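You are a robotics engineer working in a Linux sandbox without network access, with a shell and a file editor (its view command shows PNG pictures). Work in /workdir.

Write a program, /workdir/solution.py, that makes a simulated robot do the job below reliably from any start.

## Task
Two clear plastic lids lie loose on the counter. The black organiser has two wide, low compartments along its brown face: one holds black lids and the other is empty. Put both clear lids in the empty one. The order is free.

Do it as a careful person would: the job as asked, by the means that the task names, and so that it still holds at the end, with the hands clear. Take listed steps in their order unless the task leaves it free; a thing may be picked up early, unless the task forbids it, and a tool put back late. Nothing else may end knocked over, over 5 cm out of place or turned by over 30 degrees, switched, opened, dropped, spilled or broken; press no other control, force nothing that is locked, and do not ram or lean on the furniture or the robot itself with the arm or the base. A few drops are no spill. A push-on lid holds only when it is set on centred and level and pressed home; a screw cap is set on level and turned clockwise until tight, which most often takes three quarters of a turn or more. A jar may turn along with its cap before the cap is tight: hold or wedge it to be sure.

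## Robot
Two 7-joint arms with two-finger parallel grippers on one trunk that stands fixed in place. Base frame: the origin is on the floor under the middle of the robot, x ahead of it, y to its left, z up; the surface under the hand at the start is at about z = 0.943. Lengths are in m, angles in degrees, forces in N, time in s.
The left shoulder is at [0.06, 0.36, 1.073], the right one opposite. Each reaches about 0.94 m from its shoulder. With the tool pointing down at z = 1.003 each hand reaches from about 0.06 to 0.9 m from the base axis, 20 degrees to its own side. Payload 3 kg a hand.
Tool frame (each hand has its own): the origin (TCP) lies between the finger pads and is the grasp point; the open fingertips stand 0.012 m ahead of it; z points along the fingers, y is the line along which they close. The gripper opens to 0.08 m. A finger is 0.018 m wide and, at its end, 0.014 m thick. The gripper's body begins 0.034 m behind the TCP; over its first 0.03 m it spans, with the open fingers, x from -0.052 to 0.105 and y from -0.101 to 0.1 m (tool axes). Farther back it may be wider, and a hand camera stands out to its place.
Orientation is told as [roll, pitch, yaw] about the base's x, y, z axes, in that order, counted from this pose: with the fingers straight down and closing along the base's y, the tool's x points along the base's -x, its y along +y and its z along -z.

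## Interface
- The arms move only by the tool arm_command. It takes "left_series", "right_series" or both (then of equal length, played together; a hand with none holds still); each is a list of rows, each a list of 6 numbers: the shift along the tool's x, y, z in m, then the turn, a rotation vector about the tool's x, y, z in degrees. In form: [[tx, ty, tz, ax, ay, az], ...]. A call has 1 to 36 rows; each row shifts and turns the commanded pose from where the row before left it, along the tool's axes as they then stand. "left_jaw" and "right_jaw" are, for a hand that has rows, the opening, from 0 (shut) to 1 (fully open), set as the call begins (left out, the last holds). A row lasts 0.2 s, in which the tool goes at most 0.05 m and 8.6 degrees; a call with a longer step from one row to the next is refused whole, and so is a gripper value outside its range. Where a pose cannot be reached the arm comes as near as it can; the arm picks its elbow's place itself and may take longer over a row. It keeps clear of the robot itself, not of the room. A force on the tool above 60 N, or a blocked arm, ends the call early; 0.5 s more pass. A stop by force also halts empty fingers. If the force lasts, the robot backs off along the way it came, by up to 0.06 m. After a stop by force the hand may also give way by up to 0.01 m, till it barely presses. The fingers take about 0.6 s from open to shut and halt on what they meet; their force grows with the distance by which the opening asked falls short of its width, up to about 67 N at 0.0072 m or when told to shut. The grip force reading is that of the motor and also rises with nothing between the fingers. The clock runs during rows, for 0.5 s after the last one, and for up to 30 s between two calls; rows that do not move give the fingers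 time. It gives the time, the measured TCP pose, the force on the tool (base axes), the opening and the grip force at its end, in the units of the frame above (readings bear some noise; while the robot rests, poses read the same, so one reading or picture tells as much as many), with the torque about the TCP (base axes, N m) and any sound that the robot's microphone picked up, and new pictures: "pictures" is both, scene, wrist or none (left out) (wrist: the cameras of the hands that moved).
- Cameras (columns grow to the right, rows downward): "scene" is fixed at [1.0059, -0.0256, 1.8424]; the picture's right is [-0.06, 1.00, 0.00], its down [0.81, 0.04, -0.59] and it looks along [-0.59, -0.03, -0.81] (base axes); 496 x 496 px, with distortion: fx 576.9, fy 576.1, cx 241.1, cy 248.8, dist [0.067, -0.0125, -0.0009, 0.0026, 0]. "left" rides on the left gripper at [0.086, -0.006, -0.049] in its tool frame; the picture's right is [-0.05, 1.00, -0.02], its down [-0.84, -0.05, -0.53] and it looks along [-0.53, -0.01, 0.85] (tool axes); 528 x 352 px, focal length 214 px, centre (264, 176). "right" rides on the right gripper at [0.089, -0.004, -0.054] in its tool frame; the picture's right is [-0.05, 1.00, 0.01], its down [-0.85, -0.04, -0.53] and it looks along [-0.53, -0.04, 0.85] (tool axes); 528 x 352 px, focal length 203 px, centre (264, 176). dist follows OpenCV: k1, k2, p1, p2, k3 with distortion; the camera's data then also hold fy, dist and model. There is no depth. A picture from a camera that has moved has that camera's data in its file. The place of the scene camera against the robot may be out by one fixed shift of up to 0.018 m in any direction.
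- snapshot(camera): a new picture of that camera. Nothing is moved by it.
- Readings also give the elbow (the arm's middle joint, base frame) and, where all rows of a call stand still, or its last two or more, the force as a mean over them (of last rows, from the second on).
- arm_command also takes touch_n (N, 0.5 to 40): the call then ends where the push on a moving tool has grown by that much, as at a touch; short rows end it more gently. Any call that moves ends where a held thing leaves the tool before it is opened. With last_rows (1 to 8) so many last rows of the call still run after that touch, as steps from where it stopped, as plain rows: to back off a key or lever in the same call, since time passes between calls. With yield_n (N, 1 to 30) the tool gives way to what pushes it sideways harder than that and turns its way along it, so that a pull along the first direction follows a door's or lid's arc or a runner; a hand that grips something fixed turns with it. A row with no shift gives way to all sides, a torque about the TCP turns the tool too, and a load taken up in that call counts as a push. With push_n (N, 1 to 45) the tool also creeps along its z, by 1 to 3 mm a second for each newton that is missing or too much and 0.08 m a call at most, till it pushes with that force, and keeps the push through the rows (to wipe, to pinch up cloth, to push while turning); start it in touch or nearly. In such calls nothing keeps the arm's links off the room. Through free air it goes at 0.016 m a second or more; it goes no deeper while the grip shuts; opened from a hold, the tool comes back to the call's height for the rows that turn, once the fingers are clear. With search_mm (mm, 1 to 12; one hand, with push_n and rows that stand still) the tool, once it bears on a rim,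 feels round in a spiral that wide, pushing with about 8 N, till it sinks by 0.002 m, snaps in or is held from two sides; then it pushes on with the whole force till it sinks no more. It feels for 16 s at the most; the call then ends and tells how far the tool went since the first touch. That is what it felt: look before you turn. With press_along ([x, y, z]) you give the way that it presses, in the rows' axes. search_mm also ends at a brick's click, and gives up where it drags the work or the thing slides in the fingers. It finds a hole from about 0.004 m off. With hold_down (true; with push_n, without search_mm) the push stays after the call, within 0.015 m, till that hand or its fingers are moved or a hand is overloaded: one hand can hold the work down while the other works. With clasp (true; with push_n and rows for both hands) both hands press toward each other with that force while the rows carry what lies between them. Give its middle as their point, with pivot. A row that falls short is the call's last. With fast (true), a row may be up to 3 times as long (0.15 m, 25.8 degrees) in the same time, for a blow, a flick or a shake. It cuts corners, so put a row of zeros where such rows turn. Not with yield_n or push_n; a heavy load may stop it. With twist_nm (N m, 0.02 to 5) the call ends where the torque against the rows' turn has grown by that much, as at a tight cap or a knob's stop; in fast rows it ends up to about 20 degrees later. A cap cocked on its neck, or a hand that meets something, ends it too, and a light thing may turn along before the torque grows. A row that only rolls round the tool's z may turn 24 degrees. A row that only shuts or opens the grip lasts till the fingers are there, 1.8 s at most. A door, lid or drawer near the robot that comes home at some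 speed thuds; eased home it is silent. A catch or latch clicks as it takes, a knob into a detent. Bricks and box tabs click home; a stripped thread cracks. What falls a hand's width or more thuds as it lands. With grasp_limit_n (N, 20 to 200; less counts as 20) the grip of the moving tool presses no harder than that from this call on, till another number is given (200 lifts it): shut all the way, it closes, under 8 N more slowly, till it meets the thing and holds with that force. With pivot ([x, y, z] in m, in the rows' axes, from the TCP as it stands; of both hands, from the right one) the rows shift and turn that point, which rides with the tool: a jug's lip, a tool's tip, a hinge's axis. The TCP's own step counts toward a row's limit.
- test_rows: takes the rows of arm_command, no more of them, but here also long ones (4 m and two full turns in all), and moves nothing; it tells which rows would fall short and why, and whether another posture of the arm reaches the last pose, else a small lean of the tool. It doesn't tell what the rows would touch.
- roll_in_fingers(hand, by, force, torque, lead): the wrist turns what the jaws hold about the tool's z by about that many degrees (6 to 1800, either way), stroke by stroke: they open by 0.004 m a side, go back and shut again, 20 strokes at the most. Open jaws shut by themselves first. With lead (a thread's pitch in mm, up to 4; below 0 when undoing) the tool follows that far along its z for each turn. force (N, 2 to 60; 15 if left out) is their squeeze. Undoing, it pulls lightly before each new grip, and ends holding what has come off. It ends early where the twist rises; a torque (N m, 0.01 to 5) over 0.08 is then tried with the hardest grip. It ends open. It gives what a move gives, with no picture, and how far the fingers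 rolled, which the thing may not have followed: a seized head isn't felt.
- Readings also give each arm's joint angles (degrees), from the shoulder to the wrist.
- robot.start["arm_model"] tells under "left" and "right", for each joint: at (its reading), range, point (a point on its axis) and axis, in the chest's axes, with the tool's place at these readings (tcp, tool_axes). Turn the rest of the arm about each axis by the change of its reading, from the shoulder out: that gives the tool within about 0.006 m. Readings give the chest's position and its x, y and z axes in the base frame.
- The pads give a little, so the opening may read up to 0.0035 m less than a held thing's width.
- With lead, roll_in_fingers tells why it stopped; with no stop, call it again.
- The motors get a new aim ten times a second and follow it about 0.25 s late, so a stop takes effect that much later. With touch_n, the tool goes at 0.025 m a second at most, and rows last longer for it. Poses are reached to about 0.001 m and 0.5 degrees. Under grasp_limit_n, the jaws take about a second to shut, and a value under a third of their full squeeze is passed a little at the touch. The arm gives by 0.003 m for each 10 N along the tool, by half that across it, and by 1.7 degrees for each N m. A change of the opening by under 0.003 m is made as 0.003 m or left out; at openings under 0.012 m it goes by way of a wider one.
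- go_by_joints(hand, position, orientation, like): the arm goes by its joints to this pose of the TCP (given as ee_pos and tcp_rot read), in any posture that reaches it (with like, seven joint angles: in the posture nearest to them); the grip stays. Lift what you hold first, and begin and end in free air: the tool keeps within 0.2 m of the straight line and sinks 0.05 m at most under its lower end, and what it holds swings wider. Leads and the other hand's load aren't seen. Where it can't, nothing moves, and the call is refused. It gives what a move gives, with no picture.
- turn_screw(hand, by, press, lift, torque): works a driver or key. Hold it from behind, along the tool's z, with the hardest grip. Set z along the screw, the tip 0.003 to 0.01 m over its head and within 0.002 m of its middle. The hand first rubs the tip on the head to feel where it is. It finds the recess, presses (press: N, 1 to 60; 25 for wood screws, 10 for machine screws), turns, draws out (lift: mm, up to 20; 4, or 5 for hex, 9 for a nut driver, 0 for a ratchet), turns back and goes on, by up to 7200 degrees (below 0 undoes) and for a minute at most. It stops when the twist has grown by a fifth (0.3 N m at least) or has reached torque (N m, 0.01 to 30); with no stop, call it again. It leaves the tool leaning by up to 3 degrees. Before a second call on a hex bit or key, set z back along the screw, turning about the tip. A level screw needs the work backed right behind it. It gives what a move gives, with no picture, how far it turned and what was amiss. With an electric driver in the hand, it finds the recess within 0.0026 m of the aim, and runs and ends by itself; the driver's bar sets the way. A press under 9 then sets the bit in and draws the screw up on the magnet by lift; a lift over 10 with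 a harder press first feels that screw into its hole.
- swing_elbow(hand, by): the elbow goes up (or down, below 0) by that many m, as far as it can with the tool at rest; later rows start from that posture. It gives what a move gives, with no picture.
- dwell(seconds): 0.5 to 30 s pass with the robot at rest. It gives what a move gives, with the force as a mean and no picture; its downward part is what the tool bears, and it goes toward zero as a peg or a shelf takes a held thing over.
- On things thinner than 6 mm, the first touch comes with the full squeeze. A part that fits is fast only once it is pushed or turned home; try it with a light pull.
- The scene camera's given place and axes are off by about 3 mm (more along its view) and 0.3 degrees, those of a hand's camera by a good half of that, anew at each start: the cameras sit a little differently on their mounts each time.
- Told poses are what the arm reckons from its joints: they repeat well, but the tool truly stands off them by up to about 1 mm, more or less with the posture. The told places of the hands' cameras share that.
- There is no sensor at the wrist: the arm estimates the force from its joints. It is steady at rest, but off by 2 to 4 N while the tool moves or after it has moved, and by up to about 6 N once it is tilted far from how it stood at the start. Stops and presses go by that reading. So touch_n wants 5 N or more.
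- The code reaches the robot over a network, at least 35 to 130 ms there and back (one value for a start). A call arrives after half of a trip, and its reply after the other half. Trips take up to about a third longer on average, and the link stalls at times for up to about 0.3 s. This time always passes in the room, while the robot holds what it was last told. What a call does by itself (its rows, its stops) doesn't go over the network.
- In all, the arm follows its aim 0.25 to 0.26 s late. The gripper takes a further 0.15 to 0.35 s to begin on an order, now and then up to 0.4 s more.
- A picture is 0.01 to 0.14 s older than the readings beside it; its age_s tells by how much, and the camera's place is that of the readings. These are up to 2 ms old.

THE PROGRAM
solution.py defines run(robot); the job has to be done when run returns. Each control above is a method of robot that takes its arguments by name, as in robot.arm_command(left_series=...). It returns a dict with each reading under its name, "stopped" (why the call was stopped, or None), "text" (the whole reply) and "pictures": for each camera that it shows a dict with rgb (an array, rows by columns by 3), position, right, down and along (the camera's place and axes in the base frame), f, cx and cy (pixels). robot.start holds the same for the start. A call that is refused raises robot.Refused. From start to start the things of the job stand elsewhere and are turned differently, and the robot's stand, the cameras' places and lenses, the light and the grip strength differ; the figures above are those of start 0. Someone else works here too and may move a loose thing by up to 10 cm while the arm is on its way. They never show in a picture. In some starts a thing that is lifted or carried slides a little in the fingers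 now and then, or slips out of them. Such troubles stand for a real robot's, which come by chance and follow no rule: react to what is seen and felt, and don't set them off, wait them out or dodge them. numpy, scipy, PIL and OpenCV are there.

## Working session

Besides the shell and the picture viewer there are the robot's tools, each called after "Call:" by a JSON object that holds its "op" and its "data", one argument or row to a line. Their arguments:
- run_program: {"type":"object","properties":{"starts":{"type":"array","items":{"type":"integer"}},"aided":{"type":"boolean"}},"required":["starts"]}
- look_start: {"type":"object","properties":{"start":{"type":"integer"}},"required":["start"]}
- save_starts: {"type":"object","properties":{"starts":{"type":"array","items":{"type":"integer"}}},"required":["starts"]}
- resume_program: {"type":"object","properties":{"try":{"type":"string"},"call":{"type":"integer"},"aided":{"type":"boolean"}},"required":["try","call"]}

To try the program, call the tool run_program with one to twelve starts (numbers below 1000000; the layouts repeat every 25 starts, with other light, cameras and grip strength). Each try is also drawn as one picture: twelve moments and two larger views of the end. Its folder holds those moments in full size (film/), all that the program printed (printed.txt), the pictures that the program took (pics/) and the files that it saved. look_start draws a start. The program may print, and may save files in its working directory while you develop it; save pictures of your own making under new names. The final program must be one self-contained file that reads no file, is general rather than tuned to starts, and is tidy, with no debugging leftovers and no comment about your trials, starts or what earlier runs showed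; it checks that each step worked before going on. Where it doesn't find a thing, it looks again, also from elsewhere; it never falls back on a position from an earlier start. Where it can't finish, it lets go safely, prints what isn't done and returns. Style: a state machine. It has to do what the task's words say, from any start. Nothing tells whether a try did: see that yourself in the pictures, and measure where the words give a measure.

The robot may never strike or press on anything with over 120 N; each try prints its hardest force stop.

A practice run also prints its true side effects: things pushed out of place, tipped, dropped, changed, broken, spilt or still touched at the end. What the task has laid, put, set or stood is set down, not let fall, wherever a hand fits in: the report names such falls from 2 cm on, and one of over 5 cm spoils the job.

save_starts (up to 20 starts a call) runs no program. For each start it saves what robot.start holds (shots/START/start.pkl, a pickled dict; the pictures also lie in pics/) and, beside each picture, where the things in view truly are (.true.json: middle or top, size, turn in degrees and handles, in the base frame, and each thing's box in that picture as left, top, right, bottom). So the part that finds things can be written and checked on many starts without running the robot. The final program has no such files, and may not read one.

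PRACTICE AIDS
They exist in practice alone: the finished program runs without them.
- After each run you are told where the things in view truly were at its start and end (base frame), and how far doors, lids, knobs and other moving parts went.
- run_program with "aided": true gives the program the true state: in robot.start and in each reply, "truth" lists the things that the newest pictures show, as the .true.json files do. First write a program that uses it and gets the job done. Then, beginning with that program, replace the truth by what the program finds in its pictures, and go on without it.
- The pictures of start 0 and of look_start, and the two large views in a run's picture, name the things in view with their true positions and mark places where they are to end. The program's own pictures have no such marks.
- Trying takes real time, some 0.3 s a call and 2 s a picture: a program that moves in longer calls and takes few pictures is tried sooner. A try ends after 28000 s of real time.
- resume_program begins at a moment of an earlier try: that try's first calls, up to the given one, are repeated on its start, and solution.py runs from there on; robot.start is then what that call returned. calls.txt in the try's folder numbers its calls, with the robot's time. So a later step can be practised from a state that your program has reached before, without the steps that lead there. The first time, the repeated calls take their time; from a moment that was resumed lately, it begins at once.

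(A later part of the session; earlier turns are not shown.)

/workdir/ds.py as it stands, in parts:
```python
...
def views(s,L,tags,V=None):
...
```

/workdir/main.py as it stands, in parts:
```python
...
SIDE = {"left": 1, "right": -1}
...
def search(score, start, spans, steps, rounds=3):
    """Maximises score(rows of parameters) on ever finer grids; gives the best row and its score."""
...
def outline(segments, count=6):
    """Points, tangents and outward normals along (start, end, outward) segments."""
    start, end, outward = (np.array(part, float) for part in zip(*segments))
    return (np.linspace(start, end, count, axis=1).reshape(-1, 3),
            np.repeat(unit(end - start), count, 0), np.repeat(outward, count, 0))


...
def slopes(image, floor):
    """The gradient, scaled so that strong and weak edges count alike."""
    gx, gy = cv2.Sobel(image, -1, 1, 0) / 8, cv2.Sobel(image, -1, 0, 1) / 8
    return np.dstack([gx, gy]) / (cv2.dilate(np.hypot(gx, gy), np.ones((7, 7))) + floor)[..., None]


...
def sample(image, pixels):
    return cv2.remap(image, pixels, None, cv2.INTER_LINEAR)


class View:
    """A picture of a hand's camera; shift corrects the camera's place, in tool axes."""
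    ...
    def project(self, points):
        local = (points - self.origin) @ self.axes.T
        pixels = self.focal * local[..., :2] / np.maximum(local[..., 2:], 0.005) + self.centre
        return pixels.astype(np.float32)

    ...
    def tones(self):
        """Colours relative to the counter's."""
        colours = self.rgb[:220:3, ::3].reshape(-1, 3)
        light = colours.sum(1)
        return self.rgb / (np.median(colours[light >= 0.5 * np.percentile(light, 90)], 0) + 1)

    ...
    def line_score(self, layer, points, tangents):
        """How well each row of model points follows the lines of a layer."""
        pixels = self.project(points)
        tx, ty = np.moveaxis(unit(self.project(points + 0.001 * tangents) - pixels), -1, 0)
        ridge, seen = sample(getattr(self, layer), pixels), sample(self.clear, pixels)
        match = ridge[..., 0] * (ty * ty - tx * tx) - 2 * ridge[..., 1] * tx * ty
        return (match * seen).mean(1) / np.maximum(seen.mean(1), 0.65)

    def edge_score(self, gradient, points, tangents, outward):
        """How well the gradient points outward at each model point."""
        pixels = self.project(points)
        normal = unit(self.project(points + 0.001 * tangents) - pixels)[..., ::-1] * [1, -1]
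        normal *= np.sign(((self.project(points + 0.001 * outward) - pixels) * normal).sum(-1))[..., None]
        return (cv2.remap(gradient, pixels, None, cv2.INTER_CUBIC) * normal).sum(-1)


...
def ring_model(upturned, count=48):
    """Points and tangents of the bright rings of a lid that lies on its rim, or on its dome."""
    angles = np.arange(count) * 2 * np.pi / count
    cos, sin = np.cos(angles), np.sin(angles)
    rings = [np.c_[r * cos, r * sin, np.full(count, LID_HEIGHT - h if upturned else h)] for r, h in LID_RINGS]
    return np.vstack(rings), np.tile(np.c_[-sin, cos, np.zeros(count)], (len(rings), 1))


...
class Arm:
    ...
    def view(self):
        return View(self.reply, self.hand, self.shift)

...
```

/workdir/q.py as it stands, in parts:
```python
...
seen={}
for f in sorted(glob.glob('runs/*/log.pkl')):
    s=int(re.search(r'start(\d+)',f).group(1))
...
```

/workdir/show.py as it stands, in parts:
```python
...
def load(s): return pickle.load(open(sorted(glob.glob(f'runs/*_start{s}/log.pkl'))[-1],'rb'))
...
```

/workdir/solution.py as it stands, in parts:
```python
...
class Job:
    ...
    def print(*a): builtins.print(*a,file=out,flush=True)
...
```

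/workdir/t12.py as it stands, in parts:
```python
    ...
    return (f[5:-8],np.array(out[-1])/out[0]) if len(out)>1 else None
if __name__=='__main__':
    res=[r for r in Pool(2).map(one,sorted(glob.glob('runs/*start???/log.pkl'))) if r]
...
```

```bash
cd /workdir && cat > t13.py <<'E'
import pickle,sys,numpy as np
from main import *
np.set_printoptions(suppress=True,precision=4,linewidth=200)
L=pickle.load(open(sys.argv[1]+'/log.pkl','rb'))
for st,r in L:
    for h in r.get('pictures',{}):
        if h=='scene':continue
        for t in r['truth']:
            if t['name']!='clear lid':continue
            c=np.array(t['centre']);g=np.append(c[:2],r['edge'][0][2] if r['edge'] else .948)
            o=[]
            for sh in (L[-1][1]['shift'][h],np.zeros(3)):
                v=View(r,h,sh)
                if np.linalg.norm(v.origin-c)>.45: continue
                points,tang=ring_model(False)
                p,s=search(lambda P:v.line_score('pale_lines',P[:,None]+points,tang),g,[.01,.01,.008],[.001,.001,.002])
                o.append((((p-g)*1e3).round(1),round(s,2)))
            if o and o[0][1]>.25: print(r['call'],st,h,(v.origin-g).round(3),o)
E
python3 t13.py runs/041_start53003 | head -40
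python3 - <<'E'
import pickle,numpy as np,cv2
import sys;sys.path.insert(0,'/workdir')
from main import *
L=pickle.load(open('/workdir/runs/041_start53003/log.pkl','rb'))
ims=[]
for h in SIDE:
  for k in (0,2):
    r=L[k][1];sh=L[-1][1]['shift'][h]
    im=cv2.resize(np.asarray(r['pictures'][h]['rgb'])[:,:,::-1],None,fx=5,fy=5,interpolation=cv2.INTER_CUBIC)
    im=np.clip(im*1.6,0,255).astype(np.uint8)
    for s,col in ((np.zeros(3),(0,0,255)),(sh,(0,255,0))):
        v=View(r,h,s);seg=[]
        for side in (1,-1):
            inner, middle, outer = (side * (v.half_opening + y) for y in (0.0025, 0.007, 0.0088))
            seg += [([0.0088, outer, -0.005], [0.0088, outer, 0.006], [0, side, 0]),([0.0088, inner, 0.0076], [0.0088, middle, 0.0076], [0, 0, 1]),([-0.0088, inner, -0.0067], [-0.0088, middle, -0.0067], [-1, 0, 0])]
        for p in v.project(v.tcp+outline(seg)[0]@v.tool.T): cv2.circle(im,tuple(int(x) for x in (p+.5)*5),2,col,-1)
    ims.append(im[1050:1500,600:2300])
cv2.imwrite('/workdir/v/a.jpg',cv2.resize(np.vstack(ims),None,fx=.8,fy=.8))
E
```

```text
1 survey right [-0.188 -0.122  0.389] [(array([ 1.3, -0.8,  2.5]), 0.42), (array([ 1.5, -3. ,  0.5]), 0.42)]
1 survey left [-0.127  0.09   0.389] [(array([ 5.3,  3.5, -1.5]), 0.68), (array([3.2, 1.5, 1.5]), 0.67)]
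15 locate left [-0.191  0.19   0.193] [(array([ 4.2,  3.3, -2.5]), 0.52), (array([ 3. ,  0.5, -0.5]), 0.51)]
15 locate left [-0.131 -0.001  0.193] [(array([ 5. ,  2.3, -2. ]), 0.68), (array([3. , 0.3, 0.5]), 0.68)]
18 locate right [-0.132 -0.002  0.195] [(array([1. , 0.3, 1.5]), 0.61), (array([ 1.2, -2. , -0.5]), 0.61)]
18 locate right [-0.072 -0.194  0.195] [(array([ 1.8, -0.8,  0.5]), 0.65), (array([ 1.7, -3.3, -1. ]), 0.65)]
21 locate right [-0.065  0.021  0.194] [(array([ 2. , -0.3, -0.5]), 0.52), (array([ 2. , -2.5, -2. ]), 0.52)]
21 locate right [-0.075 -0.197  0.194] [(array([ 1.8, -0.3, -0.5]), 0.62), (array([ 1.5, -3.3, -1.5]), 0.63)]
22 locate right [-0.133 -0.007  0.194] [(array([ 1.5, -0.3,  1. ]), 0.55), (array([ 1.5, -2.5, -0.5]), 0.55)]
22 locate right [-0.143 -0.225  0.194] [(array([ 2.5,  0.3, -0.5]), 0.48), (array([ 2.3, -2.8, -1.5]), 0.48)]
24 slide right [-0.03  -0.001  0.13 ] [(array([ 1.8,  0. , -0.5]), 0.61), (array([ 1.5, -2.3, -2. ]), 0.6)]
26 slide right [-0.03   0.     0.069] [(array([1.5, 0.5, 0. ]), 0.35), (array([ 1. , -2. , -1.5]), 0.36)]
29 locate right [-0.136 -0.006  0.194] [(array([1. , 0.3, 0.5]), 0.68), (array([ 1., -2., -1.]), 0.68)]
29 locate right [-0.25  -0.203  0.194] [(array([ 5.,  3., -3.]), 0.35), (array([ 6.3,  1.8, -5.5]), 0.31)]
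31 slide right [-0.03  -0.005  0.129] [(array([ 0.8,  0.3, -0.5]), 0.58), (array([ 1. , -2. , -2.5]), 0.59)]
31 slide right [-0.144 -0.202  0.129] [(array([-1. , -2.8,  2. ]), 0.38), (array([ 2.2, -2.3, -2. ]), 0.39)]
33 slide right [-0.03  -0.006  0.07 ] [(array([0.2, 0.5, 0. ]), 0.39), (array([ 0.5, -1.8, -2. ]), 0.39)]
36 locate right [-0.07  -0.006  0.195] [(array([ 2. ,  0.5, -1. ]), 0.69), (array([ 2. , -1.8, -2. ]), 0.69)]
41 pinch left [-0.052  0.089  0.15 ] [(array([ 3.3, -4.8,  0. ]), 0.7), (array([ 0. , -2.8,  0.5]), 0.71)]
44 locate left [-0.069 -0.003  0.193] [(array([ 5.5,  3.3, -2.5]), 0.75), (array([3.5, 1. , 0. ]), 0.75)]
46 slide left [-0.019 -0.013  0.128] [(array([ 3.3,  5. , -2.5]), 0.53), (array([2.5, 2.3, 0. ]), 0.53)]
46 slide left [-0.258 -0.21   0.128] [(array([ 9.2,  6. , -4. ]), 0.35), (array([5.2, 1.3, 0. ]), 0.42)]
48 slide left [-0.02  -0.013  0.068] [(array([ 3.3,  4.5, -2. ]), 0.32), (array([2.2, 1.8, 1. ]), 0.31)]
50 locate left [-0.069 -0.003  0.194] [(array([ 4.5,  2.3, -2. ]), 0.76), (array([2.7, 0.3, 0.5]), 0.76)]
52 slide left [-0.022 -0.012  0.128] [(array([ 3. ,  4. , -2.5]), 0.55), (array([2. , 1.3, 0. ]), 0.55)]
54 slide left [-0.022 -0.012  0.068] [(array([ 3. ,  3.5, -2. ]), 0.34), (array([1.8, 1. , 1. ]), 0.36)]
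56 locate left [-0.068 -0.003  0.194] [(array([ 4.8,  2.5, -2.5]), 0.75), (array([3. , 0.3, 0. ]), 0.75)]
58 slide left [-0.021 -0.012  0.129] [(array([ 3. ,  3.8, -2.5]), 0.55), (array([2.2, 1. , 0. ]), 0.54)]
60 slide left [-0.02  -0.011  0.069] [(array([ 2.8,  3.5, -1.5]), 0.42), (array([ 7.,  4., -4.]), 0.17)]
62 locate left [-0.07  -0.002  0.193] [(array([ 4.5,  2.5, -2.5]), 0.72), (array([2.5, 0.3, 0.5]), 0.73)]
64 slide left [-0.022 -0.012  0.128] [(array([ 3. ,  4. , -2.5]), 0.54), (array([2.2, 1.3, 0. ]), 0.54)]
66 slide left [-0.022 -0.012  0.068] [(array([ 2.8,  3.5, -1.5]), 0.33), (array([2., 1., 1.]), 0.34)]
68 locate left [-0.069 -0.003  0.194] [(array([ 4.5,  2.8, -2.5]), 0.75), (array([2.5, 0.5, 0.5]), 0.75)]
70 slide left [-0.021 -0.014  0.129] [(array([ 2.7,  4.3, -2.5]), 0.55), (array([2.2, 1.5, 0. ]), 0.55)]
70 slide left [-0.26  -0.211  0.129] [(array([ 5.2,  3.5, -2. ]), 0.36), (array([6.2, 1.5, 0. ]), 0.42)]
72 slide left [-0.02  -0.014  0.069] [(array([ 2.7,  3.8, -2. ]), 0.35), (array([1.7, 1. , 1. ]), 0.38)]
74 locate left [-0.069 -0.003  0.193] [(array([ 4.8,  2.5, -2.5]), 0.76), (array([2.8, 0.3, 0.5]), 0.76)]
76 slide left [-0.021 -0.012  0.128] [(array([ 3. ,  4. , -2.5]), 0.55), (array([2. , 1.5, 0. ]), 0.54)]
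78 slide left [-0.021 -0.013  0.068] [(array([ 2.8,  3.5, -1.5]), 0.36), (array([ 7.2,  4. , -4. ]), 0.18)]
80 locate left [-0.069 -0.002  0.193] [(array([ 4.8,  2.5, -2. ]), 0.76), (array([2.8, 0.5, 0.5]), 0.76)]
```

View /workdir/v/a.jpg

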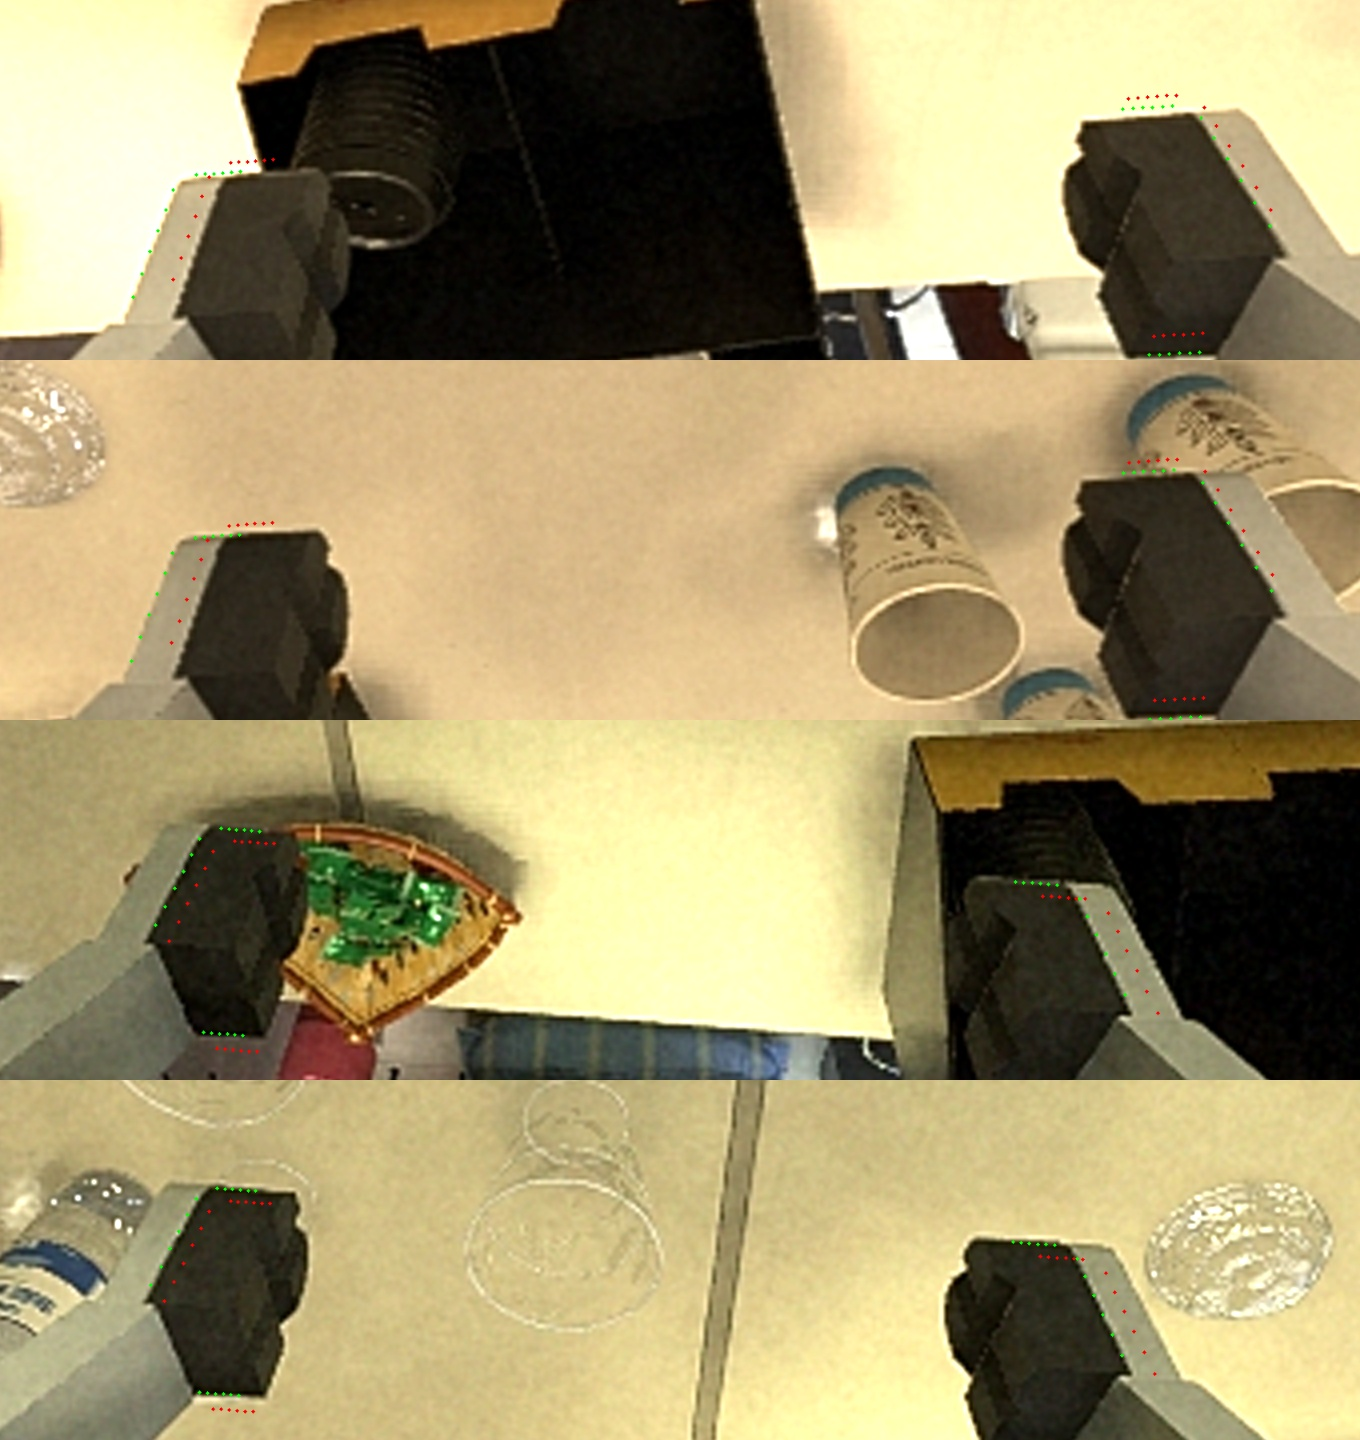

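```bash
cd /workdir && ls runs/*/log.pkl | wc -l; ls shots | wc -l; nproc; cat > t14.py <<'E'
import pickle,sys,glob,numpy as np
from main import *
from multiprocessing import Pool
np.set_printoptions(suppress=True,precision=4,linewidth=200)
def cs(views,mode):
    segments = []
    for side in (1, -1):
        inner, middle, outer = (side * (views[0].half_opening + y) for y in (0.0025, 0.007, 0.0088))
        segments += [([0.0088, outer, -0.005], [0.0088, outer, 0.006], [0, side, 0]),
                     ([0.0088, inner, 0.0076], [0.0088, middle, 0.0076], [0, 0, 1]),
                     ([-0.0088, inner, -0.0067], [-0.0088, middle, -0.0067], [-1, 0, 0])]
    points, tangents, outward = outline(segments)
    lay=[v.off_dark if mode==0 else slopes(np.minimum(v.tones.mean(2),mode),0.03) for v in views]
    def score(shifts):
        fits = [view.edge_score(l, view.tcp + (points - shifts[:, None]) @ view.tool.T,
                                tangents @ view.tool.T, outward @ view.tool.T).mean(1) for view,l in zip(views,lay)]
        return np.mean(fits, 0) - 1000 * (shifts ** 2).sum(1)
    sh,f=search(score, [0, 0, 0], [0.007] * 3, [0.0007] * 3)
    tone=lambda d:[round(float(np.mean([sample(v.tones.mean(2),v.project(v.tcp+(points[k:k+6]+d*outward[k:k+6]-sh)[None]@v.tool.T)).mean() for v in views])),2) for k in (0,18)]
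    return sh,f,tone(-.0015),tone(.0015)
def one(f):
    try: L=pickle.load(open(f,'rb'));R=[r for st,r in L[:3] if st=='survey']
    except Exception as e: return []
    if len(R)<3: return []
    o=[]
    for h in SIDE:
        V=[View(r,h,np.zeros(3)) for r in R]
        o.append((f.split('/')[1],h,[cs(V,m) for m in (0,.5,.6)]))
    return o
if __name__=='__main__':
    fs={f.split('start')[1]:f for f in sorted(glob.glob('runs/*/log.pkl'))}
    res=sum(Pool(4).map(one,list(fs.values())),[])
    pickle.dump(res,open('t14.pkl','wb'))
    print(len(res))
    for n,h,r in res:
        d=max(np.linalg.norm(r[0][0]-r[k][0]) for k in (1,2))
        if d>.0007 or r[0][1]<.6: print(n,h,[((x[0]*1e3).round(1),round(x[1],2)) for x in r],r[1][2:])
    for k in range(3): print(np.percentile([r[k][1] for _,_,r in res],[0,5,25,50,100]))
    print(np.percentile([r[1][2] for _,_,r in res],[0,5,50,95,100]),np.percentile([r[1][3] for _,_,r in res],[0,5,50,95,100]))
E
time OMP_NUM_THREADS=1 python3 t14.py
```

```text
90
25
2
116
013_start77 left [(array([-0.7, -0.4,  1.2]), 0.73), (array([ 0. , -0.4,  0.9]), 0.66), (array([-0.4, -0.4,  1. ]), 0.69)] ([0.18, 0.17], [0.78, 0.78])
013_start95 left [(array([ 1.7,  0.2, -3.2]), 0.67), (array([ 2.4,  0.2, -3.7]), 0.53), (array([ 2.3,  0.2, -3.5]), 0.58)] ([0.17, 0.18], [0.73, 0.81])
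013_start95 right [(array([-0.7,  1.2, -3.3]), 0.66), (array([ 0. ,  1.2, -3.7]), 0.54), (array([-0.2,  1.2, -3.7]), 0.59)] ([0.2, 0.18], [0.81, 0.74])
014_start101 left [(array([ 0.5, -3.3,  3.3]), 0.55), (array([ 0.9, -3.3,  3.2]), 0.5), (array([ 0.9, -3.3,  3.2]), 0.52)] ([0.17, 0.15], [0.74, 0.74])
014_start101 right [(array([-1.6,  0.7,  0.2]), 0.73), (array([-0.9,  0.9, -0.2]), 0.63), (array([-1. ,  0.9,  0. ]), 0.67)] ([0.19, 0.18], [0.82, 0.74])
014_start103 left [(array([ 2.1, -2.1, -1.6]), 0.79), (array([ 3. , -2.1, -2.1]), 0.65), (array([ 2.6, -2.1, -1.9]), 0.69)] ([0.21, 0.21], [0.83, 0.86])
014_start103 right [(array([ 2.4, -0.5, -3.2]), 0.75), (array([ 3.3, -0.5, -3.7]), 0.64), (array([ 3. , -0.5, -3.5]), 0.68)] ([0.22, 0.2], [0.9, 0.82])
014_start104 right [(array([-0.9, -1. ,  0. ]), 0.75), (array([-0.2, -1. , -0.4]), 0.59), (array([-0.4, -1. , -0.4]), 0.64)] ([0.17, 0.17], [0.84, 0.73])
015_start105 right [(array([ 0. ,  0. , -1.2]), 0.7), (array([ 0.7,  0.2, -1.6]), 0.58), (array([ 0.4,  0.2, -1.4]), 0.61)] ([0.17, 0.15], [0.75, 0.66])
016_start106 right [(array([-2.1, -0.2, -1.7]), 0.79), (array([-1.4, -0.2, -2.3]), 0.67), (array([-1.6, -0.2, -2.1]), 0.71)] ([0.19, 0.17], [0.82, 0.73])
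015_start107 left [(array([ 2.3, -1.8, -5.2]), 0.67), (array([ 3.2, -1.8, -5.8]), 0.5), (array([ 2.8, -1.7, -5.6]), 0.55)] ([0.2, 0.2], [0.77, 0.85])
015_start108 left [(array([-0.2, -0.4, -1.2]), 0.76), (array([ 0.9, -0.5, -1.7]), 0.59), (array([ 0.5, -0.5, -1.6]), 0.64)] ([0.23, 0.24], [0.83, 0.88])
015_start108 right [(array([-0.9,  1.9, -0.7]), 0.64), (array([ 0. ,  1.7, -1.2]), 0.52), (array([-0.4,  1.9, -1. ]), 0.55)] ([0.24, 0.24], [0.9, 0.88])
016_start109 right [(array([-1. ,  2.8,  1.6]), 0.65), (array([-0.4,  2.8,  1.2]), 0.63), (array([-0.4,  2.8,  1.2]), 0.65)] ([0.23, 0.19], [1.0, 0.84])
015_start110 left [(array([0. , 0.4, 0. ]), 0.68), (array([ 0.7,  0.2, -0.2]), 0.47), (array([ 0.5,  0.2, -0.4]), 0.53)] ([0.2, 0.22], [0.8, 0.84])
016_start111 left [(array([ 2.8,  0.2, -2.8]), 0.68), (array([ 3.5,  0. , -3.2]), 0.63), (array([ 3.3,  0. , -3.2]), 0.66)] ([0.17, 0.19], [0.83, 0.91])
016_start111 right [(array([-0.2, -0.7, -2.3]), 0.73), (array([ 0.5, -0.7, -2.8]), 0.62), (array([ 0.2, -0.7, -2.6]), 0.66)] ([0.19, 0.2], [0.85, 0.82])
016_start112 left [(array([ 3.5, -1.4, -1. ]), 0.79), (array([ 4.2, -1.4, -1.4]), 0.59), (array([ 3.8, -1.4, -1.2]), 0.66)] ([0.2, 0.19], [0.78, 0.78])
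016_start116 left [(array([-0.4, -1. , -0.5]), 0.76), (array([ 0.4, -1. , -1. ]), 0.64), (array([ 0.2, -1. , -0.9]), 0.68)] ([0.17, 0.22], [0.72, 0.95])
016_start116 right [(array([ 0.5, -1. ,  0.9]), 0.67), (array([ 1.2, -1. ,  0.7]), 0.62), (array([ 1. , -1. ,  0.7]), 0.65)] ([0.23, 0.22], [0.96, 0.87])
016_start118 left [(array([-2.3, -2.3,  1.6]), 0.71), (array([-1.6, -2.3,  1. ]), 0.61), (array([-1.9, -2.3,  1.2]), 0.64)] ([0.2, 0.19], [0.79, 0.78])
016_start120 left [(array([ 1.9, -1. , -1.9]), 0.64), (array([ 2.8, -1. , -2.4]), 0.57), (array([ 2.4, -1. , -2.3]), 0.6)] ([0.18, 0.17], [0.84, 0.88])
016_start120 right [(array([ 0.4,  2.8, -0.9]), 0.67), (array([ 1.2,  2.8, -1.4]), 0.6), (array([ 0.9,  2.8, -1.2]), 0.63)] ([0.19, 0.19], [0.86, 0.83])
016_start124 left [(array([-1.4, -1. ,  2.6]), 0.77), (array([-0.7, -1. ,  2.3]), 0.56), (array([-0.9, -1. ,  2.3]), 0.61)] ([0.2, 0.21], [0.81, 0.86])
017_start113 left [(array([-1. , -0.7,  2.3]), 0.69), (array([-0.5, -0.7,  1.7]), 0.55), (array([-0.7, -0.7,  1.9]), 0.59)] ([0.18, 0.18], [0.73, 0.8])
017_start113 right [(array([ 0.2,  0.5, -0.4]), 0.66), (array([ 0.9,  0.7, -0.7]), 0.62), (array([ 0.5,  0.7, -0.5]), 0.63)] ([0.2, 0.17], [0.88, 0.75])
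017_start114 left [(array([-1.6, -0.9,  0. ]), 0.78), (array([-0.7, -0.9, -0.7]), 0.5), (array([-0.9, -0.9, -0.5]), 0.57)] ([0.21, 0.19], [0.79, 0.77])
017_start114 right [(array([-2.3,  0.9, -0.7]), 0.63), (array([-1.6,  1. , -1. ]), 0.59), (array([-1.7,  1. , -1. ]), 0.61)] ([0.21, 0.21], [0.91, 0.85])
017_start115 left [(array([-2.8, -1.4,  2.4]), 0.73), (array([-2.1, -1.4,  1.9]), 0.67), (array([-2.3, -1.4,  2.1]), 0.7)] ([0.2, 0.21], [0.89, 0.97])
017_start115 right [(array([-1.6, -0.4, -2.1]), 0.75), (array([-0.9, -0.2, -2.4]), 0.62), (array([-0.9, -0.2, -2.4]), 0.66)] ([0.22, 0.21], [0.97, 0.88])
017_start117 left [(array([ 1.7, -1.4, -2.8]), 0.74), (array([ 2.4, -1.4, -3.2]), 0.64), (array([ 2.3, -1.4, -3.2]), 0.68)] ([0.21, 0.2], [0.87, 0.87])
017_start117 right [(array([ 2.4, -0.7,  0.9]), 0.55), (array([ 3.2, -0.7,  0.5]), 0.43), (array([ 3.2, -0.7,  0.5]), 0.46)] ([0.22, 0.25], [0.83, 0.9])
017_start119 left [(array([-2.8, -2.3,  2.6]), 0.71), (array([-2.1, -2.3,  2.3]), 0.52), (array([-2.3, -2.3,  2.3]), 0.57)] ([0.21, 0.23], [0.85, 0.95])
017_start119 right [(array([-1.9,  1.6,  1.6]), 0.68), (array([-1.2,  1.8,  1.2]), 0.63), (array([-1.4,  1.8,  1.4]), 0.64)] ([0.23, 0.2], [1.0, 0.84])
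017_start121 left [(array([ 0.2, -1.2, -1.9]), 0.69), (array([ 1. , -1.2, -2.6]), 0.5), (array([ 0.7, -1.2, -2.3]), 0.56)] ([0.21, 0.22], [0.77, 0.85])
017_start122 left [(array([ 1.2, -1.8,  0.4]), 0.71), (array([ 1.9, -1.7, -0.2]), 0.64), (array([ 1.8, -1.8,  0. ]), 0.67)] ([0.22, 0.2], [0.92, 0.95])
017_start122 right [(array([0.4, 1.2, 1.2]), 0.66), (array([1. , 1.2, 0.7]), 0.65), (array([0.9, 1.2, 0.9]), 0.66)] ([0.23, 0.21], [0.98, 0.9])
017_start123 left [(array([0.2, 0. , 0. ]), 0.71), (array([ 1. ,  0. , -0.7]), 0.55), (array([ 0.9,  0. , -0.5]), 0.6)] ([0.23, 0.22], [0.89, 0.88])
017_start123 right [(array([-2.8, -0.2,  2.4]), 0.6), (array([-2.1, -0.2,  2.1]), 0.52), (array([-2.3, -0.2,  2.3]), 0.55)] ([0.24, 0.23], [0.98, 0.89])
017_start126 left [(array([ 1.2, -2.3, -3. ]), 0.74), (array([ 1.9, -2.3, -3.5]), 0.56), (array([ 1.7, -2.3, -3.3]), 0.62)] ([0.17, 0.2], [0.68, 0.81])
027_start128 left [(array([ 0.4, -0.9,  2.3]), 0.72), (array([ 1.2, -0.9,  1.7]), 0.64), (array([ 0.9, -0.9,  1.9]), 0.67)] ([0.22, 0.21], [0.86, 0.85])
026_start200 left [(array([ 0.7,  1.2, -0.7]), 0.72), (array([ 1.6,  1.4, -1.2]), 0.61), (array([ 1.4,  1.4, -1. ]), 0.64)] ([0.2, 0.19], [0.84, 0.87])
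026_start200 right [(array([-0.5, -0.2, -1.9]), 0.74), (array([ 0.2,  0. , -2.4]), 0.62), (array([ 0. ,  0. , -2.3]), 0.66)] ([0.24, 0.2], [1.05, 0.88])
026_start206 left [(array([ 3.3, -1.6, -2.6]), 0.77), (array([ 4.4, -1.6, -3.3]), 0.6), (array([ 4. , -1.6, -3.2]), 0.65)] ([0.2, 0.21], [0.78, 0.86])
026_start206 right [(array([-1.2,  0.7, -2.6]), 0.8), (array([-0.5,  0.7, -3.2]), 0.68), (array([-0.7,  0.7, -3. ]), 0.72)] ([0.19, 0.21], [0.86, 0.88])
026_start218 right [(array([-1.4,  0.7, -0.9]), 0.83), (array([-0.7,  0.9, -1. ]), 0.59), (array([-0.9,  0.9, -1. ]), 0.65)] ([0.22, 0.2], [0.84, 0.74])
026_start219 left [(array([-1. , -0.5,  1.8]), 0.74), (array([ 0.2, -0.7,  1. ]), 0.57), (array([-0.4, -0.5,  1.4]), 0.63)] ([0.2, 0.21], [0.8, 0.73])
026_start219 right [(array([0.4, 0.2, 3.8]), 0.6), (array([1. , 0.4, 3.5]), 0.54), (array([0.9, 0.4, 3.5]), 0.56)] ([0.2, 0.18], [0.95, 0.81])
027_start205 left [(array([ 1. , -0.7, -1. ]), 0.69), (array([ 1.8, -0.9, -1.6]), 0.61), (array([ 1.6, -0.9, -1.4]), 0.65)] ([0.2, 0.2], [0.79, 0.86])
027_start208 left [(array([ 2.3, -1.7,  1.7]), 0.71), (array([ 3. , -1.7,  1.4]), 0.56), (array([ 2.8, -1.7,  1.6]), 0.6)] ([0.23, 0.23], [0.89, 0.95])
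027_start208 right [(array([1. , 0.4, 1. ]), 0.7), (array([1.9, 0.4, 0.5]), 0.57), (array([1.6, 0.4, 0.7]), 0.61)] ([0.22, 0.2], [0.86, 0.78])
027_start209 left [(array([ 0.4, -0.2,  0.7]), 0.66), (array([ 1. , -0.2,  0.2]), 0.59), (array([ 0.9, -0.2,  0.4]), 0.61)] ([0.2, 0.21], [0.86, 0.93])
027_start209 right [(array([ 1.2, -0.7, -3. ]), 0.78), (array([ 1.9, -0.7, -3.3]), 0.66), (array([ 1.7, -0.7, -3.3]), 0.69)] ([0.23, 0.23], [0.94, 0.86])
027_start210 left [(array([ 2.4, -1.9,  0.4]), 0.57), (array([ 3.3, -2.1, -0.2]), 0.48), (array([ 3. , -2.1,  0. ]), 0.51)] ([0.2, 0.22], [0.8, 0.89])
027_start210 right [(array([-0.2,  0.2, -1. ]), 0.76), (array([ 0.5,  0.4, -1.6]), 0.57), (array([ 0.2,  0.4, -1.4]), 0.64)] ([0.2, 0.19], [0.8, 0.76])
027_start211 left [(array([ 0.7, -0.2,  2.1]), 0.65), (array([ 1.6, -0.4,  1.6]), 0.63), (array([ 1.2, -0.4,  1.7]), 0.65)] ([0.21, 0.2], [0.91, 0.88])
027_start211 right [(array([ 1. ,  0.4, -0.4]), 0.65), (array([ 1.7,  0.4, -0.5]), 0.61), (array([ 1.6,  0.4, -0.5]), 0.63)] ([0.23, 0.2], [0.96, 0.83])
027_start214 right [(array([-0.4,  2.3, -2.3]), 0.74), (array([ 0.4,  2.3, -2.4]), 0.62), (array([ 0. ,  2.3, -2.3]), 0.66)] ([0.19, 0.17], [0.81, 0.7])
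027_start217 left [(array([-1.2,  0.2,  1.4]), 0.79), (array([-0.4,  0.2,  0.9]), 0.64), (array([-0.7,  0.2,  1. ]), 0.68)] ([0.23, 0.22], [0.87, 0.9])
027_start217 right [(array([-0.9,  1. , -1. ]), 0.73), (array([-0.2,  1.2, -1.4]), 0.57), (array([-0.4,  1. , -1.4]), 0.63)] ([0.22, 0.22], [0.91, 0.88])
027_start222 left [(array([-0.9,  0.7,  1.2]), 0.7), (array([0. , 0.7, 0.5]), 0.48), (array([-0.2,  0.7,  0.7]), 0.55)] ([0.22, 0.25], [0.81, 0.89])
027_start222 right [(array([ 1.4,  2.3, -2.8]), 0.62), (array([ 2.1,  2.4, -3.2]), 0.51), (array([ 1.8,  2.4, -3. ]), 0.55)] ([0.22, 0.19], [0.89, 0.78])
027_start223 left [(array([ 5.2,  1. , -3.2]), 0.68), (array([ 5.9,  1. , -3.5]), 0.58), (array([ 5.8,  1. , -3.5]), 0.62)] ([0.17, 0.19], [0.73, 0.84])
027_start223 right [(array([ 0.9, -1.2, -4. ]), 0.78), (array([ 1.6, -1.2, -4.4]), 0.67), (array([ 1.4, -1.2, -4.4]), 0.7)] ([0.23, 0.22], [0.89, 0.83])
030_start225 left [(array([ 0. , -1.4, -0.7]), 0.73), (array([ 0.7, -1.6, -1.2]), 0.58), (array([ 0.5, -1.6, -1. ]), 0.62)] ([0.18, 0.18], [0.8, 0.82])
030_start225 right [(array([-1.4, -0.9, -0.5]), 0.67), (array([-0.7, -0.9, -1. ]), 0.49), (array([-0.9, -0.9, -0.9]), 0.53)] ([0.22, 0.21], [0.91, 0.86])
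030_start231 left [(array([ 1. ,  2.6, -1.7]), 0.78), (array([ 1.9,  2.4, -2.3]), 0.64), (array([ 1.9,  2.4, -2.3]), 0.68)] ([0.21, 0.24], [0.83, 0.96])
030_start231 right [(array([0.2, 0.2, 3.7]), 0.59), (array([1. , 0.4, 3.3]), 0.58), (array([0.7, 0.2, 3.5]), 0.59)] ([0.19, 0.22], [0.89, 0.91])
030_start240 left [(array([-1.6,  0.4,  3. ]), 0.76), (array([-0.7,  0.4,  2.4]), 0.59), (array([-0.9,  0.4,  2.4]), 0.64)] ([0.21, 0.22], [0.78, 0.86])
037_start326 right [(array([ 0.5,  0.4, -2.8]), 0.71), (array([ 1.2,  0.5, -3.2]), 0.64), (array([ 1. ,  0.5, -3.2]), 0.66)] ([0.21, 0.2], [0.91, 0.85])
037_start331 left [(array([-2.3, -1.6,  4.2]), 0.66), (array([-0.2, -0.5,  3. ]), 0.51), (array([-1.9, -1.8,  4. ]), 0.59)] ([0.19, 0.21], [0.2, 0.86])
037_start336 left [(array([-0.7, -1. , -1.2]), 0.73), (array([ 0. , -1. , -1.7]), 0.66), (array([-0.4, -1. , -1.6]), 0.7)] ([0.23, 0.19], [0.89, 0.83])
037_start336 right [(array([ 0.9, -0.9, -2.4]), 0.7), (array([ 1.8, -0.9, -3. ]), 0.58), (array([ 1.4, -0.9, -2.8]), 0.62)] ([0.23, 0.21], [0.91, 0.83])
037_start343 left [(array([ 0.7, -1.6,  0.4]), 0.72), (array([ 1.6, -1.6, -0.2]), 0.64), (array([ 1.4, -1.6,  0. ]), 0.67)] ([0.2, 0.18], [0.84, 0.81])
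037_start349 left [(array([-1.4, -0.5,  0.9]), 0.8), (array([-0.5, -0.5,  0.5]), 0.6), (array([-0.7, -0.5,  0.5]), 0.65)] ([0.21, 0.2], [0.84, 0.83])
037_start349 right [(array([ 0.2,  0.4, -0.9]), 0.75), (array([ 0.9,  0.4, -1.4]), 0.66), (array([ 0.7,  0.4, -1.2]), 0.7)] ([0.2, 0.19], [0.86, 0.8])
037_start374 left [(array([ 0.2, -1. , -2.4]), 0.77), (array([ 0.9, -1. , -2.8]), 0.66), (array([ 0.7, -1. , -2.8]), 0.7)] ([0.23, 0.22], [0.89, 0.93])
037_start374 right [(array([ 1.4, -0.5, -2.3]), 0.64), (array([ 2.3, -0.5, -2.8]), 0.55), (array([ 2.1, -0.5, -2.8]), 0.59)] ([0.25, 0.24], [0.94, 0.86])
037_start393 left [(array([-0.2, -2.1,  1.4]), 0.71), (array([ 0.5, -2.1,  1. ]), 0.62), (array([ 0.2, -2.1,  1.2]), 0.65)] ([0.18, 0.17], [0.75, 0.74])
041_start53003 left [(array([-1.9,  2.1,  2.6]), 0.6), (array([ 2.3, -0.4,  0.2]), 0.49), (array([ 2.1, -0.4,  0.4]), 0.51)] ([0.22, 0.21], [0.82, 0.83])
041_start53003 right [(array([ 0.2,  2.3, -1.7]), 0.7), (array([ 1. ,  2.3, -2.3]), 0.62), (array([ 0.7,  2.3, -2.1]), 0.65)] ([0.23, 0.23], [0.93, 0.86])
[0.5476 0.603  0.6721 0.7101 0.8376]
[0.4329 0.4955 0.5657 0.5991 0.7329]
[0.4603 0.5423 0.6045 0.6398 0.7571]
[0.14 0.16 0.2  0.23 0.25] [0.2  0.71 0.84 0.95 1.05]
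real	0m41.374s
user	1m16.228s
sys	0m1.108s
```

```bash
cd /workdir && python3 - <<'E'
s=open('t14.py').read()
a=s.index("    lay=[");b=s.index("    sh,f=search")
s=s[:a]+'''    def score(shifts):
        fits=[]
        for view in views:
            model=view.tcp + (points - shifts[:, None]) @ view.tool.T;out=outward @ view.tool.T
            dark=1 if mode==0 else np.clip((0.55-sample(view.tones.mean(2),view.project(model-mode*out)))/0.2,0,1)
            fits.append((dark*view.edge_score(view.off_dark,model,tangents @ view.tool.T,out)).mean(1))
        return np.mean(fits, 0) - 1000 * (shifts ** 2).sum(1)
'''+s[b:]
s=s.replace("(0,.5,.6)","(0,.001,.0015)").replace("d>.0007 or r[0][1]<.6","d>.0004 or r[0][1]<.58")
open('t14.py','w').write(s)
E
time OMP_NUM_THREADS=1 python3 t14.py
```

```text
116
014_start101 left [(array([ 0.5, -3.3,  3.3]), 0.55), (array([ 0.5, -3.3,  3.3]), 0.55), (array([ 0.5, -3.3,  3.3]), 0.55)] ([0.17, 0.15], [0.74, 0.74])
016_start120 right [(array([ 0.4,  2.8, -0.9]), 0.67), (array([ 0.7,  2.8, -1.2]), 0.66), (array([ 0.4,  2.8, -0.9]), 0.67)] ([0.19, 0.19], [0.86, 0.84])
017_start117 right [(array([ 2.4, -0.7,  0.9]), 0.55), (array([ 2.4, -0.7,  0.9]), 0.55), (array([ 2.4, -0.7,  0.9]), 0.55)] ([0.22, 0.25], [0.84, 0.92])
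027_start210 left [(array([ 2.4, -1.9,  0.4]), 0.57), (array([ 2.4, -1.9,  0.4]), 0.57), (array([ 2.4, -1.9,  0.4]), 0.57)] ([0.2, 0.22], [0.81, 0.91])
030_start240 left [(array([-1.6,  0.4,  3. ]), 0.76), (array([-1.2,  0.4,  2.6]), 0.73), (array([-1.4,  0.4,  2.8]), 0.75)] ([0.22, 0.22], [0.81, 0.88])
041_start53003 left [(array([-1.9,  2.1,  2.6]), 0.6), (array([ 1.8, -0.4,  0.5]), 0.58), (array([ 1.8, -0.4,  0.4]), 0.59)] ([0.22, 0.21], [0.82, 0.83])
[0.5476 0.603  0.6721 0.7101 0.8376]
[0.5476 0.602  0.6673 0.7053 0.8376]
[0.5476 0.602  0.6721 0.7101 0.8376]
[0.14 0.16 0.2  0.23 0.25] [0.66   0.72   0.84   0.9545 1.06  ]
real	0m56.800s
user	1m46.356s
sys	0m1.000s
```

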